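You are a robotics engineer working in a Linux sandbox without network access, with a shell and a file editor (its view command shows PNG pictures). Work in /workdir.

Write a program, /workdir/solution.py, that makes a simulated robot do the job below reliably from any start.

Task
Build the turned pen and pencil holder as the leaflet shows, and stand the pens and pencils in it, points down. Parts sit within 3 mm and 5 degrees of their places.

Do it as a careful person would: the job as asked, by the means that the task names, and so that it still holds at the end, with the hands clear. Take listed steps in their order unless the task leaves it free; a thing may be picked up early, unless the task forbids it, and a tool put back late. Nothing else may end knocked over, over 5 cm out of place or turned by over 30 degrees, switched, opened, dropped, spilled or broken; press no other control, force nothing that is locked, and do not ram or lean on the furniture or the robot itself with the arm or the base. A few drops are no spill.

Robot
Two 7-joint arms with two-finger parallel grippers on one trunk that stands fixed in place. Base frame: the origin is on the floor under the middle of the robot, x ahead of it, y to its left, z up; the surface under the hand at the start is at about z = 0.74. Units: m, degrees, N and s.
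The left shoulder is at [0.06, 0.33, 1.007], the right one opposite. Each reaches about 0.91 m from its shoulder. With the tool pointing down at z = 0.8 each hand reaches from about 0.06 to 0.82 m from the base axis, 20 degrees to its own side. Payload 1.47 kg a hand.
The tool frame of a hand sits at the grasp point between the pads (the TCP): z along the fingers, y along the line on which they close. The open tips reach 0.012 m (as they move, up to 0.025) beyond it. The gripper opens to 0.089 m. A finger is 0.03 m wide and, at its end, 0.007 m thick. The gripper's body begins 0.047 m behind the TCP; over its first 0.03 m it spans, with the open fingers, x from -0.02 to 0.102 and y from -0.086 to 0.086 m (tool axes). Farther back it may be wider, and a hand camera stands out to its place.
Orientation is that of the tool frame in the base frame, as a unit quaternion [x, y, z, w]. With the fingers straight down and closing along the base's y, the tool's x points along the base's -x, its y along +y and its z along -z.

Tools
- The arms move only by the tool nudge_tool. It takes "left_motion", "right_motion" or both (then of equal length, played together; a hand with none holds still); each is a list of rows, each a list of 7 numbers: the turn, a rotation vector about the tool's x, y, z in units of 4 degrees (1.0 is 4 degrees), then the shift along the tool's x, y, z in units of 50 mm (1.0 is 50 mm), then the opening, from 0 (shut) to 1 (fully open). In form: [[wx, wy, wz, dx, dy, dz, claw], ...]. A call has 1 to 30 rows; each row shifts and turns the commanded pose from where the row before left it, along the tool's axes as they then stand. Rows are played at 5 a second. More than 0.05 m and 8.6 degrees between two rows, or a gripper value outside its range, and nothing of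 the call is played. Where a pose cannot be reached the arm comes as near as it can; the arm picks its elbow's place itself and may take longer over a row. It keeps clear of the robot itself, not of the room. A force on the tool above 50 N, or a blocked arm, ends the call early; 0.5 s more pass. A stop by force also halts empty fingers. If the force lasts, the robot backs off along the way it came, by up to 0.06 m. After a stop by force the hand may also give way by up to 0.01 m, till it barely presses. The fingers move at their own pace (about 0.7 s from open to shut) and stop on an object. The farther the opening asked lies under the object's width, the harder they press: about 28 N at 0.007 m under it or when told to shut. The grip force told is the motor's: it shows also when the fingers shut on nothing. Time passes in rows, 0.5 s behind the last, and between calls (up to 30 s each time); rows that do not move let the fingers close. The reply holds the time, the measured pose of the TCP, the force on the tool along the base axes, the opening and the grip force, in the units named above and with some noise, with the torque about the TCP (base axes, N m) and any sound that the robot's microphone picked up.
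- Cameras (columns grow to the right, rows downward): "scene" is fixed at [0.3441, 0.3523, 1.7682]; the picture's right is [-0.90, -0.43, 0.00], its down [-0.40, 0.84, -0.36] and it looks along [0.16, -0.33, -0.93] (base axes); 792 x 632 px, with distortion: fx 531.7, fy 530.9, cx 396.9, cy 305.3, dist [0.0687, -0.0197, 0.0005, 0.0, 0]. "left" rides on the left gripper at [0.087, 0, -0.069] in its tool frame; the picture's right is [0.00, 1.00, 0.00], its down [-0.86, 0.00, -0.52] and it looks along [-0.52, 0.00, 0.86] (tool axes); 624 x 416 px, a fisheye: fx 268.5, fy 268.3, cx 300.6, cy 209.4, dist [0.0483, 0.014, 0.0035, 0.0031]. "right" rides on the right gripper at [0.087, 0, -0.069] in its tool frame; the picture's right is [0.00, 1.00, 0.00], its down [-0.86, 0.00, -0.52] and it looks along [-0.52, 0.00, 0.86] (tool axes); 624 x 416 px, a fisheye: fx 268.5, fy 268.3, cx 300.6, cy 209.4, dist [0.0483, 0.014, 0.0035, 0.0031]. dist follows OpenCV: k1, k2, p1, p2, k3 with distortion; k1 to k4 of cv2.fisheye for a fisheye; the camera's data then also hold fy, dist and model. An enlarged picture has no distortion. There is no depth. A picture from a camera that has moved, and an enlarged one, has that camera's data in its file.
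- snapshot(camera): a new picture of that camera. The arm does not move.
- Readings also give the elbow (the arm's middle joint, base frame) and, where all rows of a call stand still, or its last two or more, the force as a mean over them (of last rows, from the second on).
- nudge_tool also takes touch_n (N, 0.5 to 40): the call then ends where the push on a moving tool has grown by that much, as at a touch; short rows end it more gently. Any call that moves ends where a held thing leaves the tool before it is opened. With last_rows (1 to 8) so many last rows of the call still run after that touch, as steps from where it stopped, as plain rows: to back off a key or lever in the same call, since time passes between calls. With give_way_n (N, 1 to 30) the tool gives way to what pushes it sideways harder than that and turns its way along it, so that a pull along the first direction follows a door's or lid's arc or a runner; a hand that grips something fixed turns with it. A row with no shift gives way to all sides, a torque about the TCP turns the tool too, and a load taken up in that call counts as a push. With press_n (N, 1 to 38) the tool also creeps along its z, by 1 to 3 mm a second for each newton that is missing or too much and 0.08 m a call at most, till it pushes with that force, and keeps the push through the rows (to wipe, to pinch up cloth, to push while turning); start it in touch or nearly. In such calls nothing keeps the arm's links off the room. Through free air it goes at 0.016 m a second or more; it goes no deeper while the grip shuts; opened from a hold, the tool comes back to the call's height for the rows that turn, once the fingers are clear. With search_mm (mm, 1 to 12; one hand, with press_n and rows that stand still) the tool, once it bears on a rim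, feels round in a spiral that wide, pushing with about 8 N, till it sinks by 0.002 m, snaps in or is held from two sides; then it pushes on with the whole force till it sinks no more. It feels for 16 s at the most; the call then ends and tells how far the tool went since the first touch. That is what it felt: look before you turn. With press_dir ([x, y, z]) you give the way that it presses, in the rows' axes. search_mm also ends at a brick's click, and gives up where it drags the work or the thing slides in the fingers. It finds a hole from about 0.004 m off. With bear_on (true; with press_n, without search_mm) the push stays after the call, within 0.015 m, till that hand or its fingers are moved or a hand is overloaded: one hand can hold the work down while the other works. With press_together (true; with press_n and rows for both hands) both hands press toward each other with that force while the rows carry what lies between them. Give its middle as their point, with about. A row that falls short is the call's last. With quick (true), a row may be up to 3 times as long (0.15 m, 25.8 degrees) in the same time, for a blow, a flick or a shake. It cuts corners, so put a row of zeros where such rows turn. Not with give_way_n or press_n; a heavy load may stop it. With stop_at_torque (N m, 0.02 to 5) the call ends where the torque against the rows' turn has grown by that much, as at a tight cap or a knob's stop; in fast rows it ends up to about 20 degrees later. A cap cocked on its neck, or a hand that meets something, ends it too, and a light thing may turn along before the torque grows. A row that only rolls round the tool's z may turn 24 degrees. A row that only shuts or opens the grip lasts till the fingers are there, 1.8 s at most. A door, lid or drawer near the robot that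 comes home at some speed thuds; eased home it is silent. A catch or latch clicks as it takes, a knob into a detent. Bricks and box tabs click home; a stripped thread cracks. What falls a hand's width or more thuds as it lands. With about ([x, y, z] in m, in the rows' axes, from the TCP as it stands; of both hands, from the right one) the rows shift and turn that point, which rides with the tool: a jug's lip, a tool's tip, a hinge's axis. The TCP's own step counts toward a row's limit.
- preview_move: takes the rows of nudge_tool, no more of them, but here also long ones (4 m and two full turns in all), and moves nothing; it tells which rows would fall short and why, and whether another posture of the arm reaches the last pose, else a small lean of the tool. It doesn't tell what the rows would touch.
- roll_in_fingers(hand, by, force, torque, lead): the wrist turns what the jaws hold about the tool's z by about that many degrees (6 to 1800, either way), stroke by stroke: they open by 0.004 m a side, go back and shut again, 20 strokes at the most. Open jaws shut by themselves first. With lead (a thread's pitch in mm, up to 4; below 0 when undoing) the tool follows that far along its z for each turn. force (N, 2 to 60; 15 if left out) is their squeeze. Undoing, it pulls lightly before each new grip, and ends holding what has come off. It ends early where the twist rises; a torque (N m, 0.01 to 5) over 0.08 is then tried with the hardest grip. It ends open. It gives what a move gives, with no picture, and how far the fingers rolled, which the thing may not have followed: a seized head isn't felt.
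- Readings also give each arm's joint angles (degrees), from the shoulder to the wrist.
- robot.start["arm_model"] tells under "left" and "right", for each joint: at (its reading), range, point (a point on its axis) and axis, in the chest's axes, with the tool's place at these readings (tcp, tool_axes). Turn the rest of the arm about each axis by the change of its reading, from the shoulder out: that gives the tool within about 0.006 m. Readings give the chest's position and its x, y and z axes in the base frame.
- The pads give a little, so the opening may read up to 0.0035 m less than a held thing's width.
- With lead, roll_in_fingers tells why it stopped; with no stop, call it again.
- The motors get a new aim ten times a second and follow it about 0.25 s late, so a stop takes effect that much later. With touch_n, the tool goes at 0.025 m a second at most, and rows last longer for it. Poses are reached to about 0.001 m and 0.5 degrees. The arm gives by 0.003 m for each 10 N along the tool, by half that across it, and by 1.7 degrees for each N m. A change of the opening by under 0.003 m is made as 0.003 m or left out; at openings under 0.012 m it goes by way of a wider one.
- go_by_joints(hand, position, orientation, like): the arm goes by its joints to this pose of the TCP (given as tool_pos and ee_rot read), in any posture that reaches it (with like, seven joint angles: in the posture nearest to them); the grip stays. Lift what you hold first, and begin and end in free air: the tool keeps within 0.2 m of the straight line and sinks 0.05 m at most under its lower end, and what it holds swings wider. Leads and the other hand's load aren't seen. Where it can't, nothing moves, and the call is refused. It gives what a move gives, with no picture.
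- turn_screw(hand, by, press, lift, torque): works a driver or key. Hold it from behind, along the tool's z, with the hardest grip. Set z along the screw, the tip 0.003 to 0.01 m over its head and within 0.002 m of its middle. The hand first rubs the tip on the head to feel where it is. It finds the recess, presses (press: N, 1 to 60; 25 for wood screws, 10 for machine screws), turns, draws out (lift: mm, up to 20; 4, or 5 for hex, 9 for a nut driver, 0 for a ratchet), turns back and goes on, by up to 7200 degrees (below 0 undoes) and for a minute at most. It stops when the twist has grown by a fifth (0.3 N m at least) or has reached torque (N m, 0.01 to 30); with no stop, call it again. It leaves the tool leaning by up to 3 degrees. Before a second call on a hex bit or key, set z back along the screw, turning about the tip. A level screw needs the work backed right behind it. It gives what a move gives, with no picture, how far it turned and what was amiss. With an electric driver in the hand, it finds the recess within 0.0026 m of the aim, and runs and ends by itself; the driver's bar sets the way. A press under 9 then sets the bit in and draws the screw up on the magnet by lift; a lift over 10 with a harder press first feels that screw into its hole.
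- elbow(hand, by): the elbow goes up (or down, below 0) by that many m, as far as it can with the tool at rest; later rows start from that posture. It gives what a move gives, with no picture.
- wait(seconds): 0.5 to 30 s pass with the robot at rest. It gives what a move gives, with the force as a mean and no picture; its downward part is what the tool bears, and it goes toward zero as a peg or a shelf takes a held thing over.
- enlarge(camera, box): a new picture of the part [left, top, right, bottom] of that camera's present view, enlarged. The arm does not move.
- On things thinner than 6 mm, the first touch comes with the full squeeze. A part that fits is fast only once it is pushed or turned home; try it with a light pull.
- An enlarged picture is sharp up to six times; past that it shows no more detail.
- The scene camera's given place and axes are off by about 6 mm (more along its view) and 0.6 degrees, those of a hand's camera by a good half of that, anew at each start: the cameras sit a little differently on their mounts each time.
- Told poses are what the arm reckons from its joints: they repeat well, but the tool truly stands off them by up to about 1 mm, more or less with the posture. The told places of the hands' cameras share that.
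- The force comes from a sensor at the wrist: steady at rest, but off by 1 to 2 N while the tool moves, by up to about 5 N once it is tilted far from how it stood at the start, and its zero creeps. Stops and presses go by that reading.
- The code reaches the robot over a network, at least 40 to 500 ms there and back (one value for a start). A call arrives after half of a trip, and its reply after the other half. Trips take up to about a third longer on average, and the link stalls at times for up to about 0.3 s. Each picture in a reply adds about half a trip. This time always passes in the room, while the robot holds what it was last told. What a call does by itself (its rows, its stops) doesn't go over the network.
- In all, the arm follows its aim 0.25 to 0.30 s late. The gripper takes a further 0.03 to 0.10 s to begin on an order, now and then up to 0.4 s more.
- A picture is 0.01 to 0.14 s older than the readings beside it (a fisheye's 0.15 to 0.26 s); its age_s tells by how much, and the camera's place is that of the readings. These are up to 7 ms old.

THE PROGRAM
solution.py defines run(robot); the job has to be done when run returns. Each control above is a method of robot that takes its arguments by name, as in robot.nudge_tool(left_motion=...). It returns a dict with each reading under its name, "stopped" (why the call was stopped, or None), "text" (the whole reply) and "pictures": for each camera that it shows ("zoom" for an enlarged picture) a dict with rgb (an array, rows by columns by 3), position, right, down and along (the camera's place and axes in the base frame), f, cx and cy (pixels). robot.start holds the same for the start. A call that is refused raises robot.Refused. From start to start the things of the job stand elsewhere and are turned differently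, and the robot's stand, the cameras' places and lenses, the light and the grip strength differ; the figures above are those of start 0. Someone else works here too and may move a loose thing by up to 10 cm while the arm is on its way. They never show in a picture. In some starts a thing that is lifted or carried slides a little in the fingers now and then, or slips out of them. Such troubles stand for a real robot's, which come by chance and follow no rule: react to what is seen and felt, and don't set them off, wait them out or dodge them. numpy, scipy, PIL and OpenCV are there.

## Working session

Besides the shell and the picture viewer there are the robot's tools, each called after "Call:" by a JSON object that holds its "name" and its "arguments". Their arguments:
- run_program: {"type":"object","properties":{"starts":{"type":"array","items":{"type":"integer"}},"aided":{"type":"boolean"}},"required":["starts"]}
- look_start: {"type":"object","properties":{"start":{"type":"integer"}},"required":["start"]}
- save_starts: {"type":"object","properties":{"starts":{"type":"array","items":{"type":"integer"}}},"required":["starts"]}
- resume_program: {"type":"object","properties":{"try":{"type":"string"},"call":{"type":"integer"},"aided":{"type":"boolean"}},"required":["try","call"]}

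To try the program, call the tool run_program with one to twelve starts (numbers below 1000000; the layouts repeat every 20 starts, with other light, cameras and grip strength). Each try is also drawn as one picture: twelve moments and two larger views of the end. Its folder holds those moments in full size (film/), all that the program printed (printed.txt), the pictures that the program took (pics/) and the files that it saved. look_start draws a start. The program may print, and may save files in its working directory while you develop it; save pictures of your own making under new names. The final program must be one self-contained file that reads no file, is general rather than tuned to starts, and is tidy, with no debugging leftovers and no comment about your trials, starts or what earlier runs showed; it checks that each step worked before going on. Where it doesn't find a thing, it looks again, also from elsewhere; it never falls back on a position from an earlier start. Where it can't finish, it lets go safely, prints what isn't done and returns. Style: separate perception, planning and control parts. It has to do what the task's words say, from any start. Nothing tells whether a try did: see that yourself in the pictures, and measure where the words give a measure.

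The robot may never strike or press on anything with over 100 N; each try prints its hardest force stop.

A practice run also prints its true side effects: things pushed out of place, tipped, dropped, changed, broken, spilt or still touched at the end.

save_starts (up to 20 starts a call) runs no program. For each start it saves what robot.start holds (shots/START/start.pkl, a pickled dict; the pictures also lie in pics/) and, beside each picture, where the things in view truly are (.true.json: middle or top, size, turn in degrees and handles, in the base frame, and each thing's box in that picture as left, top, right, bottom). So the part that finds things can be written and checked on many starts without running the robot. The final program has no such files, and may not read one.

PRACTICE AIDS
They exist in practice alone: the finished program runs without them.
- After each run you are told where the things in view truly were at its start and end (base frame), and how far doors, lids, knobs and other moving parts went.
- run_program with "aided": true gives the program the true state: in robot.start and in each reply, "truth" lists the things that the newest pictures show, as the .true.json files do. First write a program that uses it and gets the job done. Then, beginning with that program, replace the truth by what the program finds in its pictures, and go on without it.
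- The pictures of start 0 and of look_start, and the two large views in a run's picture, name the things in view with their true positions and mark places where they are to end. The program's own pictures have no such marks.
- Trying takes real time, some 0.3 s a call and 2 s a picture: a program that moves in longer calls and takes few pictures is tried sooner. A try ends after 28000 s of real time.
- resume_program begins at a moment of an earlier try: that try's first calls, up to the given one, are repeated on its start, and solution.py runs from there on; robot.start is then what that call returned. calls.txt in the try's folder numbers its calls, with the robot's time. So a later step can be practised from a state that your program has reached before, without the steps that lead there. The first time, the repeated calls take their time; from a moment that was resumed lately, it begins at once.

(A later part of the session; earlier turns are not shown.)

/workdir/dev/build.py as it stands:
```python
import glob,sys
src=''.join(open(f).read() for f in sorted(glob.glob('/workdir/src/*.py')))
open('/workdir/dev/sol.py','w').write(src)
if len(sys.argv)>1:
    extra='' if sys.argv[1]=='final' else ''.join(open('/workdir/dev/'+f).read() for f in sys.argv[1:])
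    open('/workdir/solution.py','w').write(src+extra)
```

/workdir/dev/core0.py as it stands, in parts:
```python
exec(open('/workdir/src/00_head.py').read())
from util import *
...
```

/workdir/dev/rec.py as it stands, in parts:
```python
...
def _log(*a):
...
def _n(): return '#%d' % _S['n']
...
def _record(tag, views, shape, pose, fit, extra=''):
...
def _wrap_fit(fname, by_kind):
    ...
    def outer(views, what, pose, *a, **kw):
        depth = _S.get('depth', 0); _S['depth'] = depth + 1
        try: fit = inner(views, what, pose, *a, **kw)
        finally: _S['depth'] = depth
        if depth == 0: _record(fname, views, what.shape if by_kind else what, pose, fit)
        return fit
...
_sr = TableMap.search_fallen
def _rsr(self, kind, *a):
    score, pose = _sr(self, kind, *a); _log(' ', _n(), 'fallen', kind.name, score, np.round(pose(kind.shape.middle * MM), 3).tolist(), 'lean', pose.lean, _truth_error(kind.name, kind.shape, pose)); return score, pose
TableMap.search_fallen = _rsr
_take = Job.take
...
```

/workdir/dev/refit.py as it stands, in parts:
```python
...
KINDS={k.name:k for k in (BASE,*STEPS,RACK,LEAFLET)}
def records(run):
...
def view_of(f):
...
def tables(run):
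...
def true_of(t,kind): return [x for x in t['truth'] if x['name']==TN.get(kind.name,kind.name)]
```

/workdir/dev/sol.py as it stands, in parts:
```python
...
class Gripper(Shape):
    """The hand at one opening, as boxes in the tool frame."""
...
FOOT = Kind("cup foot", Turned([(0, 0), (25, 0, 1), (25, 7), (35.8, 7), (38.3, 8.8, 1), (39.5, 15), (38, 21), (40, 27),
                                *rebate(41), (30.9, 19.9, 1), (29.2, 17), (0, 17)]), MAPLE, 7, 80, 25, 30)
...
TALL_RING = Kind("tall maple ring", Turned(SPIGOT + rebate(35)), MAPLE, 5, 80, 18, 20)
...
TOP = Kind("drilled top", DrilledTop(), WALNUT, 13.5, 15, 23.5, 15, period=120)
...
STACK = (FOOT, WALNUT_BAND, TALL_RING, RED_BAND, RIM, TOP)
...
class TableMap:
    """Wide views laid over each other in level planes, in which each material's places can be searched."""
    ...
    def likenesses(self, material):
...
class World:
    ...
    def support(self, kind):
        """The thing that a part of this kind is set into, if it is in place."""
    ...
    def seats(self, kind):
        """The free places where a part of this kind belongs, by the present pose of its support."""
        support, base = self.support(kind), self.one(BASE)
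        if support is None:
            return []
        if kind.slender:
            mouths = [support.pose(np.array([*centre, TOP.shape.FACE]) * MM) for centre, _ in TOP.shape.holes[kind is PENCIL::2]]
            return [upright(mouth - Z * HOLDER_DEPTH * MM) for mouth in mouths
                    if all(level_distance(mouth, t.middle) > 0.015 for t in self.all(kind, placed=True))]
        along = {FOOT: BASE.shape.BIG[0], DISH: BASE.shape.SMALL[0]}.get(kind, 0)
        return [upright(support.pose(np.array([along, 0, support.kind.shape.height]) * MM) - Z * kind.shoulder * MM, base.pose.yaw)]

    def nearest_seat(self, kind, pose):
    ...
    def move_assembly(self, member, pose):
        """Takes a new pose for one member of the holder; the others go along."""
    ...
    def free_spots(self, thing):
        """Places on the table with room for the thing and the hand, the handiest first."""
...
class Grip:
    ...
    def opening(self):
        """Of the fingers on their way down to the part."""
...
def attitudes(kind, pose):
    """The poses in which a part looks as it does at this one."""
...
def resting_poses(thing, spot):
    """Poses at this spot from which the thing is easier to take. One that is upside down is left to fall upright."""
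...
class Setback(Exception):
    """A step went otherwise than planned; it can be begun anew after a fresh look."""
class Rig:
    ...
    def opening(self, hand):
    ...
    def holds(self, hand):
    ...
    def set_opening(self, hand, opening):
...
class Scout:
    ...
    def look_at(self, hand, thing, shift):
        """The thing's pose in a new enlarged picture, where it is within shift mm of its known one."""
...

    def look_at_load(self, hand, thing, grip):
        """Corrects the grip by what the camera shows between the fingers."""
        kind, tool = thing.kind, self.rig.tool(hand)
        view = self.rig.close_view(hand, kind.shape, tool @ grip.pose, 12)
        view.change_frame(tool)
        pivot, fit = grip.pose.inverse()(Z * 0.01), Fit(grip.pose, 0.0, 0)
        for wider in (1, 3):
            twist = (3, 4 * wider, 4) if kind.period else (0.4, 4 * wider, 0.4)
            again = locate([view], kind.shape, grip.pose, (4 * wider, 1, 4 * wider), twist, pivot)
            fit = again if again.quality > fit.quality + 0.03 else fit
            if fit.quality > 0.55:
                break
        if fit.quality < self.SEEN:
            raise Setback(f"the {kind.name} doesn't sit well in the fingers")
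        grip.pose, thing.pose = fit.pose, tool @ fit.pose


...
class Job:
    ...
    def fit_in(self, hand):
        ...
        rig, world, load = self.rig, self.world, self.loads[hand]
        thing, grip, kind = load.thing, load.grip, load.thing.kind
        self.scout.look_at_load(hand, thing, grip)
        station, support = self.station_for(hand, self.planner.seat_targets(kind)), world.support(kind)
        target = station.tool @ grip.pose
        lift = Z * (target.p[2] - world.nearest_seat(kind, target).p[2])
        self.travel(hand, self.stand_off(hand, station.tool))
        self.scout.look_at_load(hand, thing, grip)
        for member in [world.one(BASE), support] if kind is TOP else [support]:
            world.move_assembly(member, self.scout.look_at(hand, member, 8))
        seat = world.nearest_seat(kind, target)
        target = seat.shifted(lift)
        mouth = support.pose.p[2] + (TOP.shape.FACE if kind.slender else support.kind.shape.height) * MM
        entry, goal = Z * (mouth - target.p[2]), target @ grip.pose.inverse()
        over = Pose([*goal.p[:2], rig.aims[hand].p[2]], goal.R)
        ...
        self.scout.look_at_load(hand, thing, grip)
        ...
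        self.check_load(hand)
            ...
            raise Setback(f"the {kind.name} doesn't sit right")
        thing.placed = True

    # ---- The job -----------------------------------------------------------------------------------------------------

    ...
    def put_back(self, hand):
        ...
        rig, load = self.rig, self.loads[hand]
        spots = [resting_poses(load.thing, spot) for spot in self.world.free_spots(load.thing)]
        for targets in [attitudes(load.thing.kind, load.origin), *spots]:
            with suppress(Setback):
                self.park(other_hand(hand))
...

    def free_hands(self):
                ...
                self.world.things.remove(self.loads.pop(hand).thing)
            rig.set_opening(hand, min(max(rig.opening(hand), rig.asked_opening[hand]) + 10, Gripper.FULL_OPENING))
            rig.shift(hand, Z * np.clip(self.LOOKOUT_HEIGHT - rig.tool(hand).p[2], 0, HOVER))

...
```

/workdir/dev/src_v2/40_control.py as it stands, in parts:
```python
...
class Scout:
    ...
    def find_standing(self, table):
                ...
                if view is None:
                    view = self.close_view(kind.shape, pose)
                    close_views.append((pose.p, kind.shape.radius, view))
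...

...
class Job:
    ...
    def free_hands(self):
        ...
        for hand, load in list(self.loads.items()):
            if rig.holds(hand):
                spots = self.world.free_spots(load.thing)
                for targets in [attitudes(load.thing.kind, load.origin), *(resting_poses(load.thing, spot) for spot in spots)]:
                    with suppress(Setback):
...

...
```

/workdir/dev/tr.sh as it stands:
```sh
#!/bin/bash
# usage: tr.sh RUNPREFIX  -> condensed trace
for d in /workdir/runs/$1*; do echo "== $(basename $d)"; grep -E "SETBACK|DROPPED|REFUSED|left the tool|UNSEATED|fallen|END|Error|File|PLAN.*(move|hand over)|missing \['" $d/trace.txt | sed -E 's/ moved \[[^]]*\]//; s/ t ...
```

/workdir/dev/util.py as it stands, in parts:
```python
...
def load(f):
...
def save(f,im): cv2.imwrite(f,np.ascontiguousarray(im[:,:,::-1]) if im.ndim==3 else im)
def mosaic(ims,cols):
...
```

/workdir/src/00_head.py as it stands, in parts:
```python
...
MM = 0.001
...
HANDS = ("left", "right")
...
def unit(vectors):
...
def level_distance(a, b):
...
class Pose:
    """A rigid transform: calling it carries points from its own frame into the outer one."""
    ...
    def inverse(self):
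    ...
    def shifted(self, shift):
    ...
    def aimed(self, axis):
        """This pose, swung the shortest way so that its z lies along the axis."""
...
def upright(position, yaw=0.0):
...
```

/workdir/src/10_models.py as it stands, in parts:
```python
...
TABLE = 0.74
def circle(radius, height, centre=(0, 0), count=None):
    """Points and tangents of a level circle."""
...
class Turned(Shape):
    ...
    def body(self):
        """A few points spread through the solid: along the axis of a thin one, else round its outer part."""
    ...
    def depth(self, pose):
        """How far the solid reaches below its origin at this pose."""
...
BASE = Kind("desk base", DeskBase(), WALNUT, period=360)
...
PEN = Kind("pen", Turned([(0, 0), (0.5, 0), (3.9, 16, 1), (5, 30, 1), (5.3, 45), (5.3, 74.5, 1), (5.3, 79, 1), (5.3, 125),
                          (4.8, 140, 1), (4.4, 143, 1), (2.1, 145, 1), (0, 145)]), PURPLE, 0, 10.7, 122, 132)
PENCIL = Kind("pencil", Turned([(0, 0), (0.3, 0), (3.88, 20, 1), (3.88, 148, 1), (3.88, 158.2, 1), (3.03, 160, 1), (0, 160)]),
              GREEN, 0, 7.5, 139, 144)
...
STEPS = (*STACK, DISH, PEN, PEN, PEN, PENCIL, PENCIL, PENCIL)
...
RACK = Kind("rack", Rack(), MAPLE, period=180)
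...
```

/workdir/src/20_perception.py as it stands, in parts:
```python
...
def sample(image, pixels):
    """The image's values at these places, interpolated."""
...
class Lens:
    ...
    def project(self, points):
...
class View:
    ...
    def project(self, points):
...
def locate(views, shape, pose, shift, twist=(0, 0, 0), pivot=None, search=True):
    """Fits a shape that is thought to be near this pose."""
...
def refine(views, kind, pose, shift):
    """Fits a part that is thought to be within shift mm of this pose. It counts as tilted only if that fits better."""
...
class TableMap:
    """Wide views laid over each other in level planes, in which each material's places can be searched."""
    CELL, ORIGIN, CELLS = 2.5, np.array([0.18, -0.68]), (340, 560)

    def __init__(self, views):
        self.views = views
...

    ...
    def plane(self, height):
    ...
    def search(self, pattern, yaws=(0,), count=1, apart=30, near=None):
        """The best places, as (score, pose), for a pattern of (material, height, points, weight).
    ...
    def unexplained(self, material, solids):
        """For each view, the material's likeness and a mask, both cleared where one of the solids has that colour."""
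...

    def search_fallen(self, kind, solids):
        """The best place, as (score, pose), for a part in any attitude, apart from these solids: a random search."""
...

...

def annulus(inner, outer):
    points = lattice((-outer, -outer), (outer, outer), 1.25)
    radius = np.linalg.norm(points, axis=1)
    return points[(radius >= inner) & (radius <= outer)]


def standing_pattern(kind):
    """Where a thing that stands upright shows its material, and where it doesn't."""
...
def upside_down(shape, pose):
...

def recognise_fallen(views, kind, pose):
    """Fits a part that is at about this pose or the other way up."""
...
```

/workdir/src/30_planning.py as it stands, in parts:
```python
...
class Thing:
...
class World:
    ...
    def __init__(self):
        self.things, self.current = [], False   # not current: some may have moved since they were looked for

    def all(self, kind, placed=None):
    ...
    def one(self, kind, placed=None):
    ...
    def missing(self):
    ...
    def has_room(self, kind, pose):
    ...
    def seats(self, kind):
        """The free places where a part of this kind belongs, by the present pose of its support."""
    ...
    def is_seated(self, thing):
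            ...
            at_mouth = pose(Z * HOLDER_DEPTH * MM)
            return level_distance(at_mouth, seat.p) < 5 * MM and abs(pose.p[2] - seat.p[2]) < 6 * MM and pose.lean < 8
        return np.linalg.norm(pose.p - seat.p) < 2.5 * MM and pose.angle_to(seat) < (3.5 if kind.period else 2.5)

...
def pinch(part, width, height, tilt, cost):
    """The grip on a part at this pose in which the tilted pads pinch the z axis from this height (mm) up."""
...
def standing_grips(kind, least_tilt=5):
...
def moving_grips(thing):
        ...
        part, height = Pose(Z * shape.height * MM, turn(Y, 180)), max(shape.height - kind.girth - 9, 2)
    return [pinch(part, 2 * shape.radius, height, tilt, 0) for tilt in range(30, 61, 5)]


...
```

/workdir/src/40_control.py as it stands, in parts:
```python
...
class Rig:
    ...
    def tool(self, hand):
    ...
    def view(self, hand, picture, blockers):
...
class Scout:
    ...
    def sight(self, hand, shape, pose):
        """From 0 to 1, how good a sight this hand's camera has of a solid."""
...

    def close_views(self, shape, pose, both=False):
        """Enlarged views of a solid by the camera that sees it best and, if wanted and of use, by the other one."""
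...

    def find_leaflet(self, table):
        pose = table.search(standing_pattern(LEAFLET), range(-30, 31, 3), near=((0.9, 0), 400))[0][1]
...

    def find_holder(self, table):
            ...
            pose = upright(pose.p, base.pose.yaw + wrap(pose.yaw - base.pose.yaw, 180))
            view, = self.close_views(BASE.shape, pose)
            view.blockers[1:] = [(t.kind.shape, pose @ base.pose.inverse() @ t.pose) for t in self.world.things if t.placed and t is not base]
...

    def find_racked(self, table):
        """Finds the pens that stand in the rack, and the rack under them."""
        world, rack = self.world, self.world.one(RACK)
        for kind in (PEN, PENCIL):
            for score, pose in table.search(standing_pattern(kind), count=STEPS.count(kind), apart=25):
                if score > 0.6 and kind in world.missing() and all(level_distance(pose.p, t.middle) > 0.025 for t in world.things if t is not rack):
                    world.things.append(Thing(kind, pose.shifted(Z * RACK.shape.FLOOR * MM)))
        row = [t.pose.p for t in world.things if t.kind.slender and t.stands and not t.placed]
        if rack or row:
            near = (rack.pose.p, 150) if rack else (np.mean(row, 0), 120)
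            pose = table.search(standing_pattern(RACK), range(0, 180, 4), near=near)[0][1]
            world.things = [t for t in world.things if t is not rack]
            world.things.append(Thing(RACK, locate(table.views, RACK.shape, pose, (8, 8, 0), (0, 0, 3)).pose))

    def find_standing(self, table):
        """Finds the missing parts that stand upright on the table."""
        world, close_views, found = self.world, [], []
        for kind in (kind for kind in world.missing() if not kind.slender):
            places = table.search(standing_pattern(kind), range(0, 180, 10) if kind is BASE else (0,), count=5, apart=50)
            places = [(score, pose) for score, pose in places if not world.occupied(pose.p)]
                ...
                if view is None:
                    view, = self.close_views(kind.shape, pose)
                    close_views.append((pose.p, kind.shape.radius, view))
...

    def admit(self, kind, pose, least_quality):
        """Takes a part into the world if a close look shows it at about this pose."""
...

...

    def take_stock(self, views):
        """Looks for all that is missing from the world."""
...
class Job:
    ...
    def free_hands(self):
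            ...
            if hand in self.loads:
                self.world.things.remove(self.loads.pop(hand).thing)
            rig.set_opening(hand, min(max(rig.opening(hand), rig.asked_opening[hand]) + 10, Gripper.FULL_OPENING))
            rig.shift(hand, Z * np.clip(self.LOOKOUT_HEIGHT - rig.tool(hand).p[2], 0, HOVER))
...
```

```bash
cd /workdir && dev/tr.sh 016_start40 165; dev/tr.sh 016_start42 165 | head -48; dev/tr.sh 016_start43 165 | head -16
```

```text
== 016_start40
#53 DROPPED cup foot [0.534, 0.077, 0.785]
#54 SETBACK the cup foot has slipped out of the fingers
  #84 fallen cup foot 0.69 [0.521, 0.084, 0.762] lean 2.76 d=[0.4, 1.9, -6.9] tilt 27
  #86 rf cup foot q 0.26 n 745 lean 24.65 d=[2.2, -0.5, -2.8] tilt 27 
  #86 fallen cup foot 0.54 [0.606, -0.719, 0.777] lean 151.62 d=[85.1, -800.8, 7.8] tilt 27
  #87 rf cup foot q 0.18 n 177 lean 131.69 d=[96.6, -801.9, 12.1] tilt 27 
  #89 rf cup foot q 0.15 n 274 lean 172.65 d=[87.0, -45.3, 2.2] tilt 27 
#89 STOCK 4 views, missing ['cup foot'] 29s
  #118 fallen cup foot 0.71 [0.52, 0.085, 0.772] lean 168.91 d=[-0.6, 2.8, 3.0] tilt 27
  #119 rf cup foot q 0.55 n 330 lean 26.75 d=[0.3, 0.5, -3.3] tilt 27 
#119 UNSEATED cup foot [-66.06, 41.54, -7.11] 26.75
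  #119 fallen pen 0.37 [0.702, -0.257, 0.818] lean 176.92 d=[0.5, 0.1, -1.4] tilt 1
  #120 rf pen q 0.56 n 145 lean 1.07 d=[-0.5, -1.6, 2.8] tilt 1 
  #120 fallen pencil 0.39 [0.774, 0.618, 0.748] lean 92.68 d=[32.1, 873.7, -78.5] tilt 1
  #121 rf pencil q 0.37 n 149 lean 86.42 d=[33.3, 863.1, -83.9] tilt 1 
  #121 fallen pencil 0.41 [0.773, 0.642, 0.746] lean 91.73 d=[31.1, 897.6, -79.8] tilt 1
  #122 rf pencil q 0.08 n 157 lean 97.49 d=[33.6, 904.3, -74.6] tilt 1 
#122 STOCK 8 views, missing ['pencil'] 33s
#239 DROPPED red band [0.535, 0.096, 0.86]
#240 SETBACK the red band has slipped out of the fingers
#355 DROPPED drilled top [0.542, -0.119, 0.828]
#356 SETBACK the drilled top has slipped out of the fingers
#434 DROPPED paper clip dish [0.687, -0.118, 0.801]
#435 SETBACK the paper clip dish has slipped out of the fingers
#557 DROPPED pen [0.657, -0.097, 0.883]
#558 SETBACK the pen has slipped out of the fingers
  #576 fallen pen 0.62 [0.735, -0.174, 0.746] lean 88.85 d=[-0.7, -0.9, -0.1] tilt 90
  #578 rf pen q 0.42 n 368 lean 90.18 d=[0.6, -1.1, -1.8] tilt 90 
#578 UNSEATED pen [179.33, -177.16, -25.36] 90.18
#631 SETBACK the pen can't be reached
  #650 fallen pen 0.61 [0.735, -0.174, 0.747] lean 87.63 d=[-0.8, -0.8, 0.8] tilt 90
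  #652 rf pen q 0.43 n 368 lean 90.13 d=[0.9, -1.7, -2.8] tilt 90 
#652 UNSEATED pen [216.36, -180.0, -26.47] 90.13
#652 SETBACK the pen can't be reached
  #671 fallen pen 0.61 [0.736, -0.174, 0.747] lean 91.81 d=[-0.3, -0.9, 1.0] tilt 90
  #673 rf pen q 0.42 n 369 lean 90.01 d=[0.8, -1.7, -1.5] tilt 90 
#673 UNSEATED pen [216.35, -179.41, -25.8] 90.01
#673 PLAN pen hand over [0.737, -0.175, 0.745] lean 90 cost 1.74 right tilt 4 az 35 t=875
#774 DROPPED pencil [0.654, -0.189, 0.843]
#775 SETBACK the pencil has slipped out of the fingers
  #792 fallen pencil 0.34 [0.813, 0.619, 0.746] lean 91.42 d=[181.2, 761.1, -17.2] tilt 74
  #794 rf pencil q 0.35 n 314 lean 90.23 d=[178.7, 753.2, -23.4] tilt 74 
  #794 fallen pencil 0.37 [0.807, 0.644, 0.749] lean 85.04 d=[174.9, 786.4, -14.0] tilt 74
  #796 rf pencil q 0.07 n 299 lean 92.93 d=[170.7, 791.0, -18.9] tilt 74 
  #798 rf pencil q 0.31 n 86 lean 174.88 d=[-28.2, 191.0, 78.9] tilt 74 
  #800 rf pencil q 0.28 n 122 lean 178.35 d=[-49.5, 168.1, 98.3] tilt 74 
  #802 rf pencil q 0.24 n 88 lean 172.63 d=[-18.3, 165.3, 83.9] tilt 74 
#802 STOCK 4 views, missing ['pencil'] 19s
  #821 fallen pencil 0.71 [0.634, -0.144, 0.765] lean 72.19 d=[2.1, -1.7, 1.7] tilt 74
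  #822 rf pencil q 0.6 n 151 lean 72.99 d=[0.6, -1.4, -2.5] tilt 74 
#822 UNSEATED pencil [45.02, -238.59, -33.34] 72.99
#917 PLAN pencil hand over [0.633, -0.143, 0.76] lean 73 cost 2.9 right tilt 17 az -69 t=1204
#994 UNSEATED pencil [0.81, -3.04, 0.2] 1.27
#994 SETBACK the pencil doesn't sit right
  #1012 fallen pencil 0.34 [0.804, 0.619, 0.745] lean 90.48 d=[208.3, 560.1, -105.5] tilt 1
  #1014 rf pencil q 0.36 n 298 lean 89.61 d=[194.6, 552.2, -111.1] tilt 1 
  #1014 fallen pencil 0.36 [0.792, 0.636, 0.751] lean 83.6 d=[195.7, 577.3, -99.5] tilt 1
  #1016 rf pencil q 0.07 n 314 lean 86.28 d=[205.2, 571.7, -95.0] tilt 1 
  #1018 rf pencil q 0.51 n 167 lean 1.64 d=[0.1, -3.0, 1.0] tilt 2 
END cup  0.1/23 waln 1.0/47 tall 1.0/67 red  1.0/88 groo 1.5/102 dril 1.5/119 y6 pape 1.0/17 t92/3 g100/2 t92/2 g100/1 t92/4 g100/1
== 016_start42
  #36 fallen cup foot 0.76 [0.803, 0.394, 0.772] lean 160.91 d=[-0.7, -3.7, 12.3] tilt 0
  #38 rf cup foot q 0.36 n 733 lean 0.83 d=[-2.1, -2.9, -1.1] tilt 0 
#38 UNSEATED cup foot [212.52, 372.5, -16.58] 0.83
  #38 fallen pen 0.49 [0.726, -0.202, 0.828] lean 18.97 d=[11.4, 1.5, 9.2] tilt 1
  #40 rf pen q 0.36 n 112 lean 172.39 d=[10.2, -1.4, 6.7] tilt 1 
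  #40 fallen pen 0.36 [0.559, -0.201, 0.82] lean 12.19 d=[3.2, 6.7, 1.1] tilt 1
  #42 rf pen q 0.34 n 278 lean 8.35 d=[3.1, -0.7, -4.2] tilt 1 
  #42 fallen pencil 0.36 [0.761, 0.671, 0.744] lean 90.07 d=[5.9, 873.9, -82.0] tilt 1
  #43 rf pencil q 0.36 n 150 lean 91.14 d=[13.1, 867.8, -89.4] tilt 1 
  #43 fallen pencil 0.38 [0.752, 0.69, 0.75] lean 84.35 d=[-3.4, 893.4, -76.2] tilt 1
  #44 rf pencil q 0.08 n 157 lean 83.48 d=[-9.6, 893.9, -74.8] tilt 1 
#44 STOCK 4 views, missing ['pen', 'pencil'] 38s
  #70 fallen pen 0.4 [0.558, -0.207, 0.822] lean 177.53 d=[2.1, 0.8, 3.4] tilt 1
  #71 rf pen q 0.64 n 144 lean 0.94 d=[0.0, -1.5, 2.2] tilt 1 
  #71 fallen pen 0.37 [0.637, -0.204, 0.816] lean 4.51 d=[2.0, 2.2, -2.8] tilt 1
  #73 rf pen q 0.35 n 278 lean 0.85 d=[-1.0, 0.7, -2.6] tilt 1 
  #73 fallen pen 0.34 [0.721, -0.189, 0.822] lean 159.66 d=[5.9, 14.9, 3.2] tilt 1
  #75 rf pen q 0.27 n 256 lean 15.76 d=[2.8, 8.5, 11.4] tilt 1 
  #75 fallen pencil 0.39 [0.761, 0.671, 0.744] lean 89.92 d=[5.7, 873.8, -82.0] tilt 1
  #76 rf pencil q 0.36 n 148 lean 90.64 d=[12.0, 865.9, -88.9] tilt 1 
  #76 fallen pencil 0.41 [0.749, 0.689, 0.751] lean 95.52 d=[-5.5, 891.8, -74.6] tilt 1
  #77 rf pencil q 0.07 n 150 lean 97.56 d=[-16.6, 888.4, -74.8] tilt 1 
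#77 STOCK 8 views, missing ['pen', 'pencil'] 39s
#101 DROPPED cup foot [0.519, 0.058, 0.795]
#102 SETBACK the cup foot has slipped out of the fingers
  #130 fallen cup foot 0.57 [0.648, -0.655, 0.784] lean 127.73 d=[120.2, -717.2, 3.9] tilt 0
  #131 rf cup foot q 0.17 n 379 lean 63.44 d=[131.1, -718.7, 5.5] tilt 0 
  #131 fallen cup foot 0.42 [0.672, -0.411, 0.785] lean 114.85 d=[144.4, -473.5, 4.7] tilt 0
  #133 rf cup foot q 0.15 n 354 lean 117.35 d=[146.0, -473.7, 0.4] tilt 0 
  #135 rf cup foot q 0.18 n 274 lean 175.45 d=[68.8, -42.7, -4.8] tilt 0 
  #135 fallen pen 0.47 [0.727, -0.203, 0.827] lean 19.64 d=[11.7, 1.0, 7.6] tilt 1
  #137 rf pen q 0.35 n 101 lean 169.91 d=[8.4, -0.4, 0.1] tilt 1 
  #137 fallen pen 0.37 [0.558, -0.204, 0.82] lean 10.95 d=[1.8, 4.1, 1.4] tilt 1
  #139 rf pen q 0.41 n 280 lean 0.9 d=[1.5, -0.5, -1.9] tilt 1 
#139 STOCK 4 views, missing ['cup foot', 'pen'] 35s
  #167 fallen cup foot 0.69 [0.525, 0.071, 0.771] lean 31.32 d=[-3.1, 9.3, -9.5] tilt 0
  #168 rf cup foot q 0.31 n 145 lean 165.59 d=[-1.9, -1.9, 0.2] tilt 0 
  #168 fallen cup foot 0.62 [0.643, -0.656, 0.784] lean 125.05 d=[114.6, -718.4, 4.2] tilt 0
  #169 rf cup foot q 0.18 n 179 lean 118.66 d=[105.9, -721.4, 11.8] tilt 0 
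  #171 rf cup foot q 0.14 n 350 lean 163.57 d=[72.8, -32.4, 6.5] tilt 0 
  #171 fallen pen 0.4 [0.557, -0.207, 0.823] lean 4.1 d=[1.4, 1.1, 4.5] tilt 1
  #173 rf pen q 0.54 n 290 lean 0.61 d=[2.0, -3.8, 4.4] tilt 1 
  #173 fallen pen 0.37 [0.636, -0.204, 0.824] lean 177.27 d=[1.1, 2.0, 5.5] tilt 1
  #174 rf pen q 0.62 n 141 lean 0.87 d=[-0.5, -0.1, -1.1] tilt 1 
#174 STOCK 8 views, missing ['cup foot'] 36s
#174 SETBACK the cup foot can't be found
  #205 fallen cup foot 0.58 [0.652, -0.656, 0.785] lean 124.76 d=[124.0, -718.0, 4.7] tilt 0
== 016_start43
#134 DROPPED tall maple ring [0.659, -0.039, 0.826]
#135 SETBACK the tall maple ring has slipped out of the fingers
  #157 fallen tall maple ring 0.58 [0.656, -0.715, 0.776] lean 148.48 d=[-25.7, -666.4, -21.5] tilt 47
  #158 rf tall maple ring q 0.16 n 292 lean 130.05 d=[-18.4, -666.9, -12.7] tilt 47 
  #158 fallen tall maple ring 0.41 [0.624, 0.692, 0.782] lean 68.85 d=[-58.2, 740.8, -15.4] tilt 47
  #159 rf tall maple ring q 0.14 n 292 lean 103.07 d=[-56.8, 746.1, -17.2] tilt 47 
  #161 rf tall maple ring q 0.2 n 542 lean 165.57 d=[-38.4, 61.1, 16.7] tilt 47 
#161 STOCK 4 views, missing ['tall maple ring'] 21s
  #184 fallen tall maple ring 0.6 [0.658, -0.715, 0.776] lean 147.4 d=[-23.8, -666.4, -21.0] tilt 47
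  #185 rf tall maple ring q 0.14 n 401 lean 38.18 d=[-13.6, -665.6, -12.6] tilt 47 
  #185 fallen tall maple ring 0.44 [0.631, 0.707, 0.777] lean 44.81 d=[-50.8, 755.7, -19.9] tilt 47
  #186 rf tall maple ring q 0.13 n 291 lean 143.7 d=[-50.8, 746.0, -25.0] tilt 47 
  #188 rf tall maple ring q 0.16 n 534 lean 175.59 d=[-35.2, 57.6, 20.1] tilt 47 
#188 STOCK 8 views, missing ['tall maple ring'] 24s
#188 SETBACK the tall maple ring can't be found
```

```bash
cd /workdir && cat > dev/t27.py <<'E'
from refit import *
ims=[]
for run,k,kind in (('016_start43',1,TALL_RING),('016_start42',2,FOOT)):
    t=tables(run)[k]; tm=TableMap([view_of(v) for v in t['views']]); print(true_of(t,kind))
    for j in (2,3):
        ims.append(np.clip(255*(tm.views[j].rgb/255)**.75,0,255).astype(np.uint8))
    ims.append((255*tm.likenesses(kind.material)[3]*tm.masks[3]).astype(np.uint8))
save('dev/a.png',mosaic(ims,3))
E
python3 dev/t27.py
```

```text
[{'name': 'tall maple ring', 'centre': [0.682, -0.049, 0.797], 'size': [0.08, 0.08, 0.035], 'yaw': 83.0, 'tilt': 47, 'foot_top_z': [0.746, 0.849]}]
[{'name': 'cup foot', 'centre': [0.528, 0.062, 0.78], 'size': [0.08, 0.08, 0.041], 'yaw': -73.0, 'tilt': 0, 'foot_top_z': [0.76, 0.801]}]
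```

View /workdir/dev/a.png

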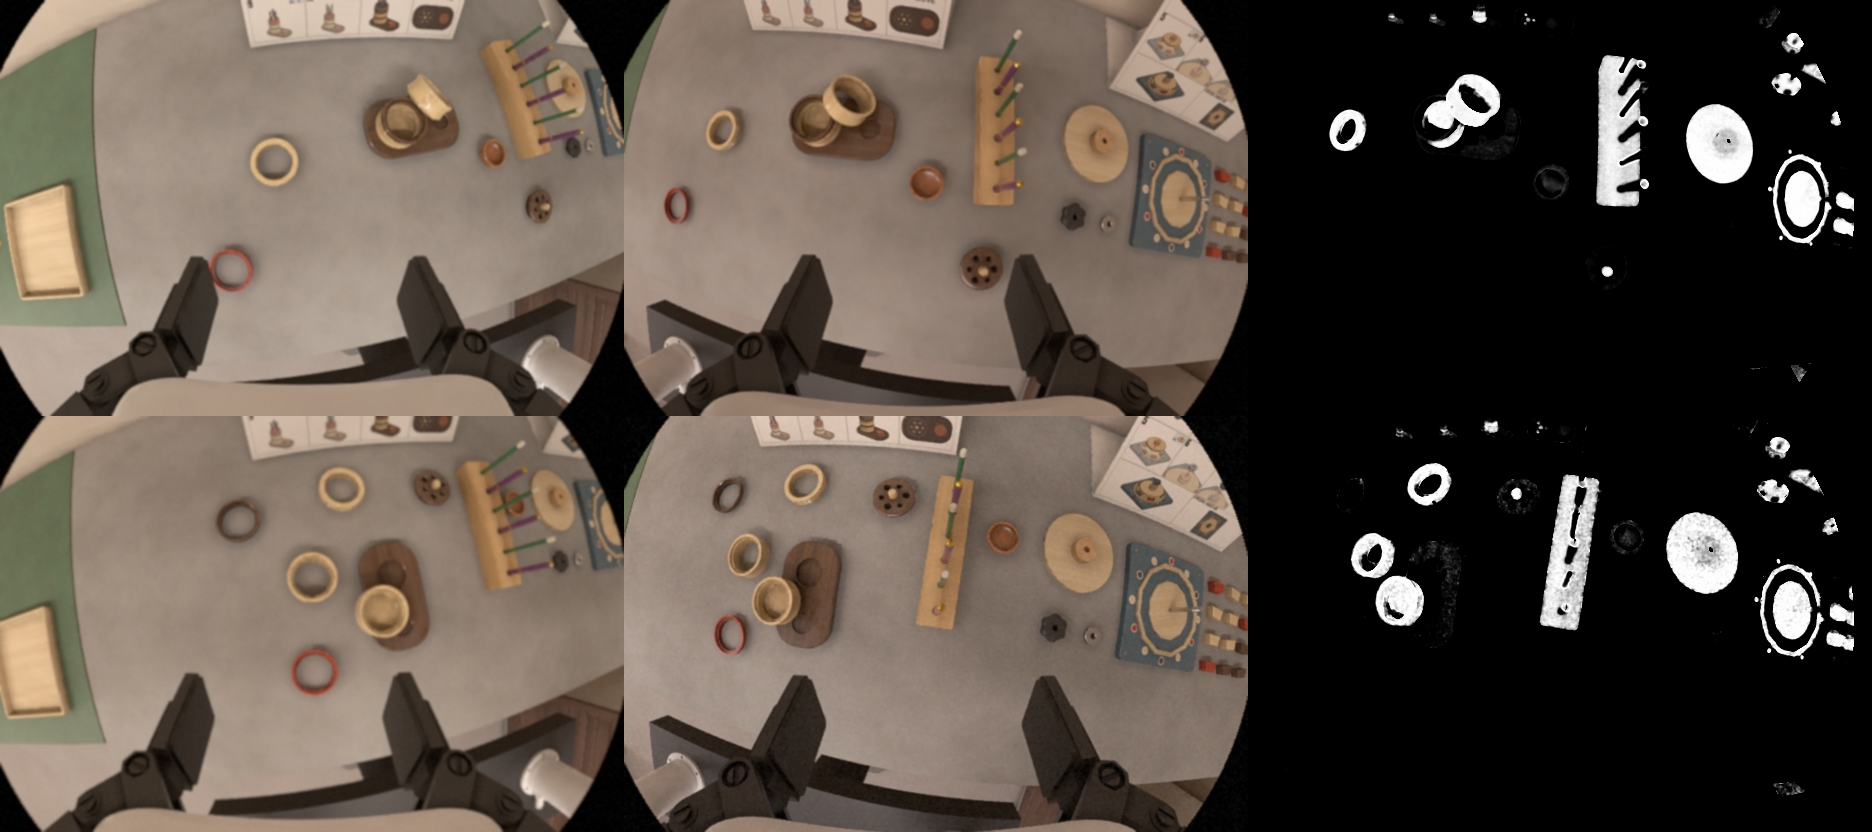

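```bash
cd /workdir && cat > dev/ed.py <<'E'
def sub(path, old, new):
    s=open(path).read(); assert s.count(old)==1,(path,old[:60],s.count(old)); open(path,'w').write(s.replace(old,new))
def between(path, a, b, new):
    s=open(path).read(); i=s.index(a); j=s.index(b,i) if b else len(s); open(path,'w').write(s[:i]+new+s[j:])
H,M,P,L,C,R=['/workdir/'+f for f in('src/00_head.py','src/10_models.py','src/20_perception.py','src/30_planning.py','src/40_control.py','dev/rec.py')]
E
cd dev && python3 - <<'E'
from ed import *
between(P,'    def search_fallen(self','\n\ndef annulus','''    def search_fallen(self, kind, solids, last_seen):
        """The best place for a part in any attitude, apart from these solids: its score and the poses that may fit there.

        A random search that keeps the best pose for each direction of the axis, and prefers places near the last known one."""
        shape, rng, images = kind.shape, np.random.default_rng(0), self.unexplained(kind.material, solids)
        centre = Z * shape.body[:, 2].mean()
        around = np.r_[shape.body + 16 * Y, shape.body - 16 * Y] if kind.slender else circle(shape.radius + 13, centre[2], count=16)[0]
        directions = np.concatenate([unit(circle(np.sin(lean), np.cos(lean), count=int(1 + 15 * np.sin(lean)))[0])
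                                     for lean in np.radians((0, 22, 45, 67, 90))])

        def colour(points):
            total = sum(sample(image, view.project(points)) for view, image in zip(self.views, images))
            return total[..., 0] / (total[..., 1] + 0.5)

        def placed(points, middles, axes):
            level = unit(np.cross(Z, axes))
            return middles[:, None] + (points - centre) * MM @ np.stack([np.cross(level, axes), level, axes], 1)

        def leaders(middles, axes):
            downward = np.c_[np.hypot(axes[:, 0], axes[:, 1]), -axes[:, 2]]
            resting = TABLE + (downward @ (shape.profile - centre[1:]).T).max(1) * MM
            middles = np.c_[np.clip(middles[:, :2], *self.REACHABLE), np.maximum(middles[:, 2], resting)]
            inside, outside = (colour(placed(points, middles, axes)).mean(1) for points in (shape.body, around))
            unlikely = middles[:, 2] - resting + 0.4 * np.linalg.norm(middles[:, :2] - last_seen[:2], axis=1)
            order = np.argsort(outside - inside + unlikely)
            best = order[np.sort(np.unique(np.abs(axes[order] @ directions.T).argmax(1), return_index=True)[1])]
            return (inside - outside)[best], middles[best], axes[best]

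        cells = np.concatenate([self.plane(height).reshape(-1, 3) for height in (5, 25, 60, 110)])
        weights = (colour(cells).astype(float) + 1e-3) ** 3 * np.exp(-np.linalg.norm(cells[:, :2] - last_seen[:2], axis=1) / 0.2)
        seeds = cells[rng.choice(len(cells), 9000, p=weights / weights.sum())]
        axes = unit(rng.normal(size=seeds.shape) * (1, 1, 0.3 if kind.slender else 2))
        offsets = placed(shape.body, 0 * seeds, axes)[np.arange(len(seeds)), rng.integers(len(shape.body), size=len(seeds))]
        scores, middles, axes = leaders(seeds - offsets, axes)
        for step in (0.012, 0.009, 0.007, 0.005, 0.003, 0.002, 0.001):
            parents = np.r_[:len(scores), np.minimum(rng.geometric(0.12, 2000), len(scores)) - 1]
            noise = rng.normal(size=(2, len(parents), 3)) * step * (np.arange(len(parents)) >= len(scores))[:, None]
            scores, middles, axes = leaders(middles[parents] + noise[0], unit(axes[parents] + noise[1] / (0.8 * shape.extent * MM)))
        rivals = (np.linalg.norm(middles - middles[0], axis=1) < 0.025) & (scores > scores[0] - 0.15)
        poses = [Pose(middle - axis * centre[2] * MM).aimed(axis) for middle, axis in zip(middles[rivals], axes[rivals])]
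        return float(scores[0]), poses[:2 if kind.slender else 8]
''')
sub(P,'''    CELL, ORIGIN, CELLS = 2.5, np.array([0.18, -0.68]), (340, 560)
''','''    CELL, ORIGIN, CELLS = 2.5, np.array([0.18, -0.68]), (340, 560)
    REACHABLE = (0.22, -0.65), (1.0, 0.65)
''')
between(P,'def recognise_fallen',None,'''def recognise_fallen(views, kind, poses):
    """Fits a part that is at about one of these poses, or the other way up."""
    shape, twist = kind.shape, 6 if kind.slender else 12
    if kind.slender:
        variants = [Pose(Z * along * MM) for along in (-16, -8, 0, 8)]
    else:
        variants = [upright((0, 0, 0), yaw) for yaw in range(0, kind.period or 1, 24)]
    starts = [start @ variant for pose in poses for start in (pose, upside_down(shape, pose)) for variant in variants]
    fits = sorted((locate(views, shape, start, 8, twist) for start in starts), key=lambda fit: -fit.quality)
    again = [locate(views, shape, fit.pose, 6 * share, twist * share) for fit in fits[:4] for share in (1, 0.4)]
    return max(fits[:1] + again, key=lambda fit: fit.quality)
''')
between(C,'    def close_views(self','    def find_leaflet','''    def cameras_for(self, shape, pose):
        """The hands whose cameras see a solid, the best first."""
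        sights = {hand: self.sight(hand, shape, pose) for hand in HANDS}
        return [hand for hand in sorted(HANDS, key=sights.get, reverse=True) if sights[hand] >= 0.5 * max(sights.values())]

    def close_view(self, shape, pose, hand=None):
        return self.rig.close_view(hand or self.cameras_for(shape, pose)[0], shape, pose, 20, self.world.solids())

''')
sub(C,'view, = self.close_views(BASE.shape, pose)','view = self.close_view(BASE.shape, pose)')
sub(C,'view, = self.close_views(kind.shape, pose)','view = self.close_view(kind.shape, pose)')
between(C,'    def find_racked(self','    def find_standing','''    def find_racked(self, table):
        """Finds the rack and the pens that stand in it."""
        world, rack = self.world, self.world.one(RACK)
        places = [(score, kind, pose.shifted(Z * RACK.shape.FLOOR * MM)) for kind in (PEN, PENCIL)
                  for score, pose in table.search(standing_pattern(kind), count=6, apart=25)]
        places.sort(key=lambda place: -place[0])
        pose = table.search(standing_pattern(RACK), range(0, 180, 4), near=((rack.pose if rack else places[0][2]).p, 150))[0][1]
        world.things = [t for t in world.things if t is not rack]
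        rack = Thing(RACK, locate(table.views, RACK.shape, pose, (8, 8, 0), (0, 0, 3)).pose)
        world.things.append(rack)
        for score, kind, pose in places:
            in_row = (np.abs(rack.pose.inverse()(pose.p)[:2]) < (0.125, 0.015)).all()
            taken = any(level_distance(pose.p, t.middle) < 0.025 for t in world.things if t.kind.slender)
            if in_row and not taken and score > 0.3 and kind in world.missing():
                views = (self.close_view(kind.shape, pose, hand) for hand in self.cameras_for(kind.shape, pose))
                if score > 0.7 or any(refine([view], kind, pose, 7).quality > self.SURE for view in views):
                    world.things.append(Thing(kind, pose))

''')
between(C,'    def admit(self','    def take_stock','''    def admit(self, kind, poses, least_quality):
        """Takes a part into the world if a close look shows it at about one of these poses."""
        world, fits = self.world, []
        for hand in self.cameras_for(kind.shape, poses[0]):
            fit = recognise_fallen([self.close_view(kind.shape, poses[0], hand)], kind, poses)
            fits += [fit] if fit.quality > least_quality and world.has_room(kind, fit.pose) else []
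        if fits:
            pose = max(fits, key=lambda fit: fit.quality).pose
            thing = Thing(kind, pose.shifted(Z * max(TABLE + kind.shape.depth(pose) - pose.p[2], 0)))
            thing.placed = world.is_seated(thing)
            world.things.append(thing)
        return bool(fits)

    def find_fallen(self, table):
        """Finds the missing parts however they lie, also on their seats."""
        world = self.world
        for kind in dict.fromkeys(STEPS):
            rejected = []
            while kind in world.missing() and len(rejected) < 3:
                score, poses = table.search_fallen(kind, world.solids() + rejected, world.last_seen.get(kind, 0.6 * X))
                if score < 0.25:
                    break
                if not self.admit(kind, poses, max(self.SEEN, 0.9 - score)):
                    rejected.append((kind.shape, poses[0]))
            for seat in world.seats(kind):
                if kind in world.missing():
                    self.admit(kind, [seat], self.SURE)

''')
sub(L,'''        self.things, self.current = [], False   # not current: some may have moved since they were looked for
''','''        self.things, self.last_seen = [], {}
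        self.current = False   # no longer, once something may have moved unseen

    def lose(self, thing, place):
        self.things.remove(thing)
        self.last_seen[thing.kind] = place
''')
sub(C,'''                self.world.things.remove(self.loads.pop(hand).thing)
''','''                self.world.lose(self.loads.pop(hand).thing, rig.tool(hand).p)
''')
sub(L,'level_distance(at_mouth, seat.p) < 5 * MM and abs(pose.p[2] - seat.p[2]) < 6 * MM','level_distance(at_mouth, seat.p) < 8 * MM and abs(pose.p[2] - seat.p[2]) < 8 * MM')
sub(L,'''    return [pinch(part, 2 * shape.radius, height, tilt, 0) for tilt in range(30, 61, 5)]
''','''    grips = [pinch(part, 2 * shape.radius, height, tilt, 0) for tilt in range(30, 61, 5)]
    return grips + standing_grips(kind) * (thing.pose.lean < 75)
''')
sub(R,'''    score, pose = _sr(self, kind, *a); _log(' ', _n(), 'fallen', kind.name, score,''','''    score, poses = _sr(self, kind, *a); pose = poses[0]; _log(' ', _n(), 'fallen', kind.name, len(poses), score,''')
sub(R,'; return score, pose\n','; return score, poses\n')
sub(R,"_record(fname, views, what.shape if by_kind else what, pose, fit)","_record(fname, views, what.shape if by_kind else what, pose[0] if isinstance(pose, list) else pose, fit)")
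E
cd .. && python3 dev/build.py && cat > dev/t28.py <<'E'
# offline: coarse fallen search + fine fit on recorded close views
from refit import *
import time
for run in sys.argv[1:]:
  Ts=tables(run); F=records(run); seen=set()
  for t in Ts[1:]:
    tm=None
    for kind in dict.fromkeys(STEPS):
        for x in true_of(t,kind):
            flat=abs(x['foot_top_z'][0]-TABLE)<.002 and x['tilt']<2
            seated=any(n==kind.name and pl and level_distance(p,x['centre'])<.012 for n,p,R,pl in t['things'])
            key=(kind.name,tuple(np.round(x['centre'],2)),len(t['views']))
            if flat or seated or (kind.slender and x['tilt']<8) or key in seen: continue
            seen.add(key); tm=tm or TableMap([view_of(v) for v in t['views']])
            solids=[(KINDS[n].shape,Pose(p,R)) for n,p,R,pl in t['things']]
            for k in dict.fromkeys(STEPS):
                solids+=[(k.shape,upright([*y['centre'][:2],y['foot_top_z'][0]])) for y in true_of(t,k) if y is not x and y['tilt']<8]
            t0=time.time(); s,poses=tm.search_fallen(kind,solids,np.array(x['centre'])+[.05,.05,0]); t1=time.time()
            err=lambda p:np.round((p(kind.shape.middle*MM)-x['centre'])/MM).astype(int).tolist()
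            print(run,t['n'],len(t['views']),kind.name,'tilt',x['tilt'],'score %.2f'%s,err(poses[0]),[int(p.lean) for p in poses],'%.1fs'%(t1-t0))
            for f in F:
                if t['n']<f['n']<t['n']+25 and f['name']==kind.name and level_distance(Pose(*f['start'])(kind.shape.middle*MM),x['centre'])<.025:
                    t0=time.time(); fit=recognise_fallen([view_of(f)],kind,poses); print('     fit',f['n'],'q %.2f'%fit.quality,err(fit.pose),'lean %.0f'%fit.pose.lean,'%.0fs'%(time.time()-t0))
E
python3 dev/t28.py 016_start40 016_start42 016_start43
```

```text
016_start40 73 4 cup foot tilt 27 score 0.69 [0, 4, -5] [6, 12, 17, 12, 165, 14, 166, 148] 1.2s
     fit 75 q 0.54 [0, 0, -1] lean 26 3s
     fit 85 q 0.54 [-1, 0, 0] lean 27 3s
     fit 86 q 0.50 [2, -1, -2] lean 27 3s
016_start40 107 8 cup foot tilt 27 score 0.71 [-1, 4, 4] [170, 166, 167, 12, 13, 167, 167, 31] 2.2s
     fit 109 q 0.56 [0, 1, -4] lean 27 3s
     fit 119 q 0.55 [0, 1, -3] lean 27 3s
016_start40 575 4 pen tilt 90 score 0.61 [-1, -1, 0] [91, 91] 1.1s
     fit 577 q 0.56 [2, -4, -6] lean 89 1s
     fit 578 q 0.48 [3, 0, -6] lean 90 2s
016_start40 791 4 pencil tilt 74 score 0.59 [-1, 9, 5] [107, 101] 1.0s
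016_start40 820 8 pencil tilt 74 score 0.70 [2, -2, 2] [72, 101] 2.1s
     fit 822 q 0.60 [1, -2, -1] lean 74 2s
016_start42 120 4 cup foot tilt 0 score 0.54 [-3, 4, 20] [167, 166, 166, 167, 167, 141, 167, 141] 1.2s
016_start42 157 8 cup foot tilt 0 score 0.69 [-4, 10, -9] [32, 33, 33, 29, 174, 121, 121, 166] 2.2s
     fit 168 q 0.52 [-2, 2, -3] lean 0 3s
016_start42 404 4 walnut band tilt 23 score 0.39 [3, 2, 5] [26, 160, 34, 138, 169, 147, 108, 15] 1.1s
     fit 407 q 0.55 [2, -1, 2] lean 24 4s
     fit 414 q 0.56 [2, -1, 2] lean 24 3s
     fit 415 q 0.59 [-1, 0, -3] lean 24 3s
016_start42 441 8 walnut band tilt 23 score 0.42 [3, 2, 8] [30, 144, 23, 143, 33, 8, 12, 12] 2.1s
     fit 444 q 0.63 [-2, 0, -3] lean 24 3s
     fit 451 q 0.47 [2, 0, 1] lean 24 2s
     fit 452 q 0.64 [-2, 1, -3] lean 24 3s
016_start42 532 4 tall maple ring tilt 90 score 0.31 [-9, 20, -17] [10, 13, 13, 34, 40, 103, 98, 100] 1.1s
016_start42 566 8 tall maple ring tilt 90 score 0.43 [7, -12, -16] [10, 11, 28, 56, 59, 57, 50, 12] 2.2s
016_start42 1245 4 paper clip dish tilt 25 score 0.62 [0, -6, 7] [161, 169, 22, 165, 32, 146, 15, 55] 1.1s
     fit 1251 q 0.66 [0, -1, -1] lean 25 2s
     fit 1257 q 0.53 [2, -2, 2] lean 25 2s
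     fit 1258 q 0.66 [0, -1, -1] lean 25 2s
016_start42 1282 8 paper clip dish tilt 25 score 0.63 [2, -4, 10] [158, 163, 169, 164, 145, 146, 35, 165] 2.1s
     fit 1288 q 0.64 [-2, -1, -1] lean 25 2s
     fit 1293 q 0.49 [2, -2, 1] lean 25 2s
     fit 1294 q 0.65 [-2, -1, -1] lean 25 2s
016_start43 152 4 tall maple ring tilt 47 score 0.48 [4, -3, 13] [17, 20, 168, 165, 149, 148, 137, 166] 1.0s
016_start43 179 8 tall maple ring tilt 47 score 0.50 [4, 1, 18] [17, 118, 20, 121, 110, 125, 11, 32] 2.2s
016_start43 731 4 paper clip dish tilt 26 score 0.63 [2, -2, 2] [34, 35, 37, 169, 159, 19, 32, 35] 1.0s
     fit 736 q 0.65 [0, -1, 1] lean 26 2s
     fit 740 q 0.56 [0, 0, 2] lean 26 2s
     fit 741 q 0.66 [0, -1, 1] lean 26 2s
     fit 753 q 0.67 [1, 0, 1] lean 26 2s
```

```bash
cd /workdir/dev && python3 - <<'E'
from ed import *
sub(P,'''        rivals = (np.linalg.norm(middles - middles[0], axis=1) < 0.025) & (scores > scores[0] - 0.15)
        poses = [Pose(middle - axis * centre[2] * MM).aimed(axis) for middle, axis in zip(middles[rivals], axes[rivals])]
''','''        rivals, poses = (np.linalg.norm(middles - middles[0], axis=1) < 0.025) & (scores > scores[0] - 0.2), []
        for middle, axis in zip(middles[rivals], axes[rivals]):
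            if all(abs(axis @ pose.R[:, 2]) < np.cos(np.radians(14)) for pose in poses):
                poses.append(Pose(middle - axis * centre[2] * MM).aimed(axis))
''')
sub(L,'''        return [upright(support.pose(np.array([along, 0, support.kind.shape.height]) * MM) - Z * kind.shoulder * MM, base.pose.yaw)]
''','''        place = support.pose(np.array([along, 0, support.kind.shape.height]) * MM) - Z * kind.shoulder * MM
        if kind in STACK[1:]:   # the joint's play is used to keep the stack over its foot
            drift = (place - base.pose(X * BASE.shape.BIG[0] * MM)) * (1, 1, 0)
            place -= unit(drift) * min(np.linalg.norm(drift) / 2, 0.5 * MM)
        return [upright(place, base.pose.yaw)]
''')
sub(C,'''    def look_at_load(self''','''    def look_at_holder(self, hand, member):
        """Corrects the holder's place by a look at one of its members, which is looked for anew if it is amiss."""
        try:
            pose = self.look_at(hand, member, 8)
            if pose.lean > 3:
                raise Setback(f"the {member.kind.name} sits askew")
        except Setback:
            if member.kind is not BASE:
                self.world.lose(member, member.middle)
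            raise
        self.world.move_assembly(member, pose)

    def look_at_load(self''')
sub(C,'''        for member in [world.one(BASE), support] if kind is TOP else [support]:
            world.move_assembly(member, self.scout.look_at(hand, member, 8))
''','''        self.scout.look_at_holder(hand, support)
''')
sub(C,'''        thing.placed = True

''','''        if kind in STACK[:-1]:
            with suppress(Setback):
                self.scout.look_at_holder(hand, world.one(BASE))
        thing.placed = True

''')
sub(C,'''        spots = [resting_poses(load.thing, spot) for spot in self.world.free_spots(load.thing)]
        for targets in [attitudes(load.thing.kind, load.origin), *spots]:
''','''        choices = [resting_poses(load.thing, spot) for spot in self.world.free_spots(load.thing)]
        if load.origin.lean < 8 and load.origin.p[2] < TABLE + 0.012:
            choices.insert(0, attitudes(load.thing.kind, load.origin))
        for targets in choices:
''')
sub(C,'''            rig.set_opening(hand, min(max(rig.opening(hand), rig.asked_opening[hand]) + 10, Gripper.FULL_OPENING))
''','''            if rig.holds(hand):
                rig.set_opening(hand, min(rig.opening(hand) + 8, Gripper.FULL_OPENING))
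''')
E
cd .. && python3 dev/build.py rec.py drop.py; sed -i 's/|fallen|END/|END/' dev/tr.sh
```

```text
(no output)
```

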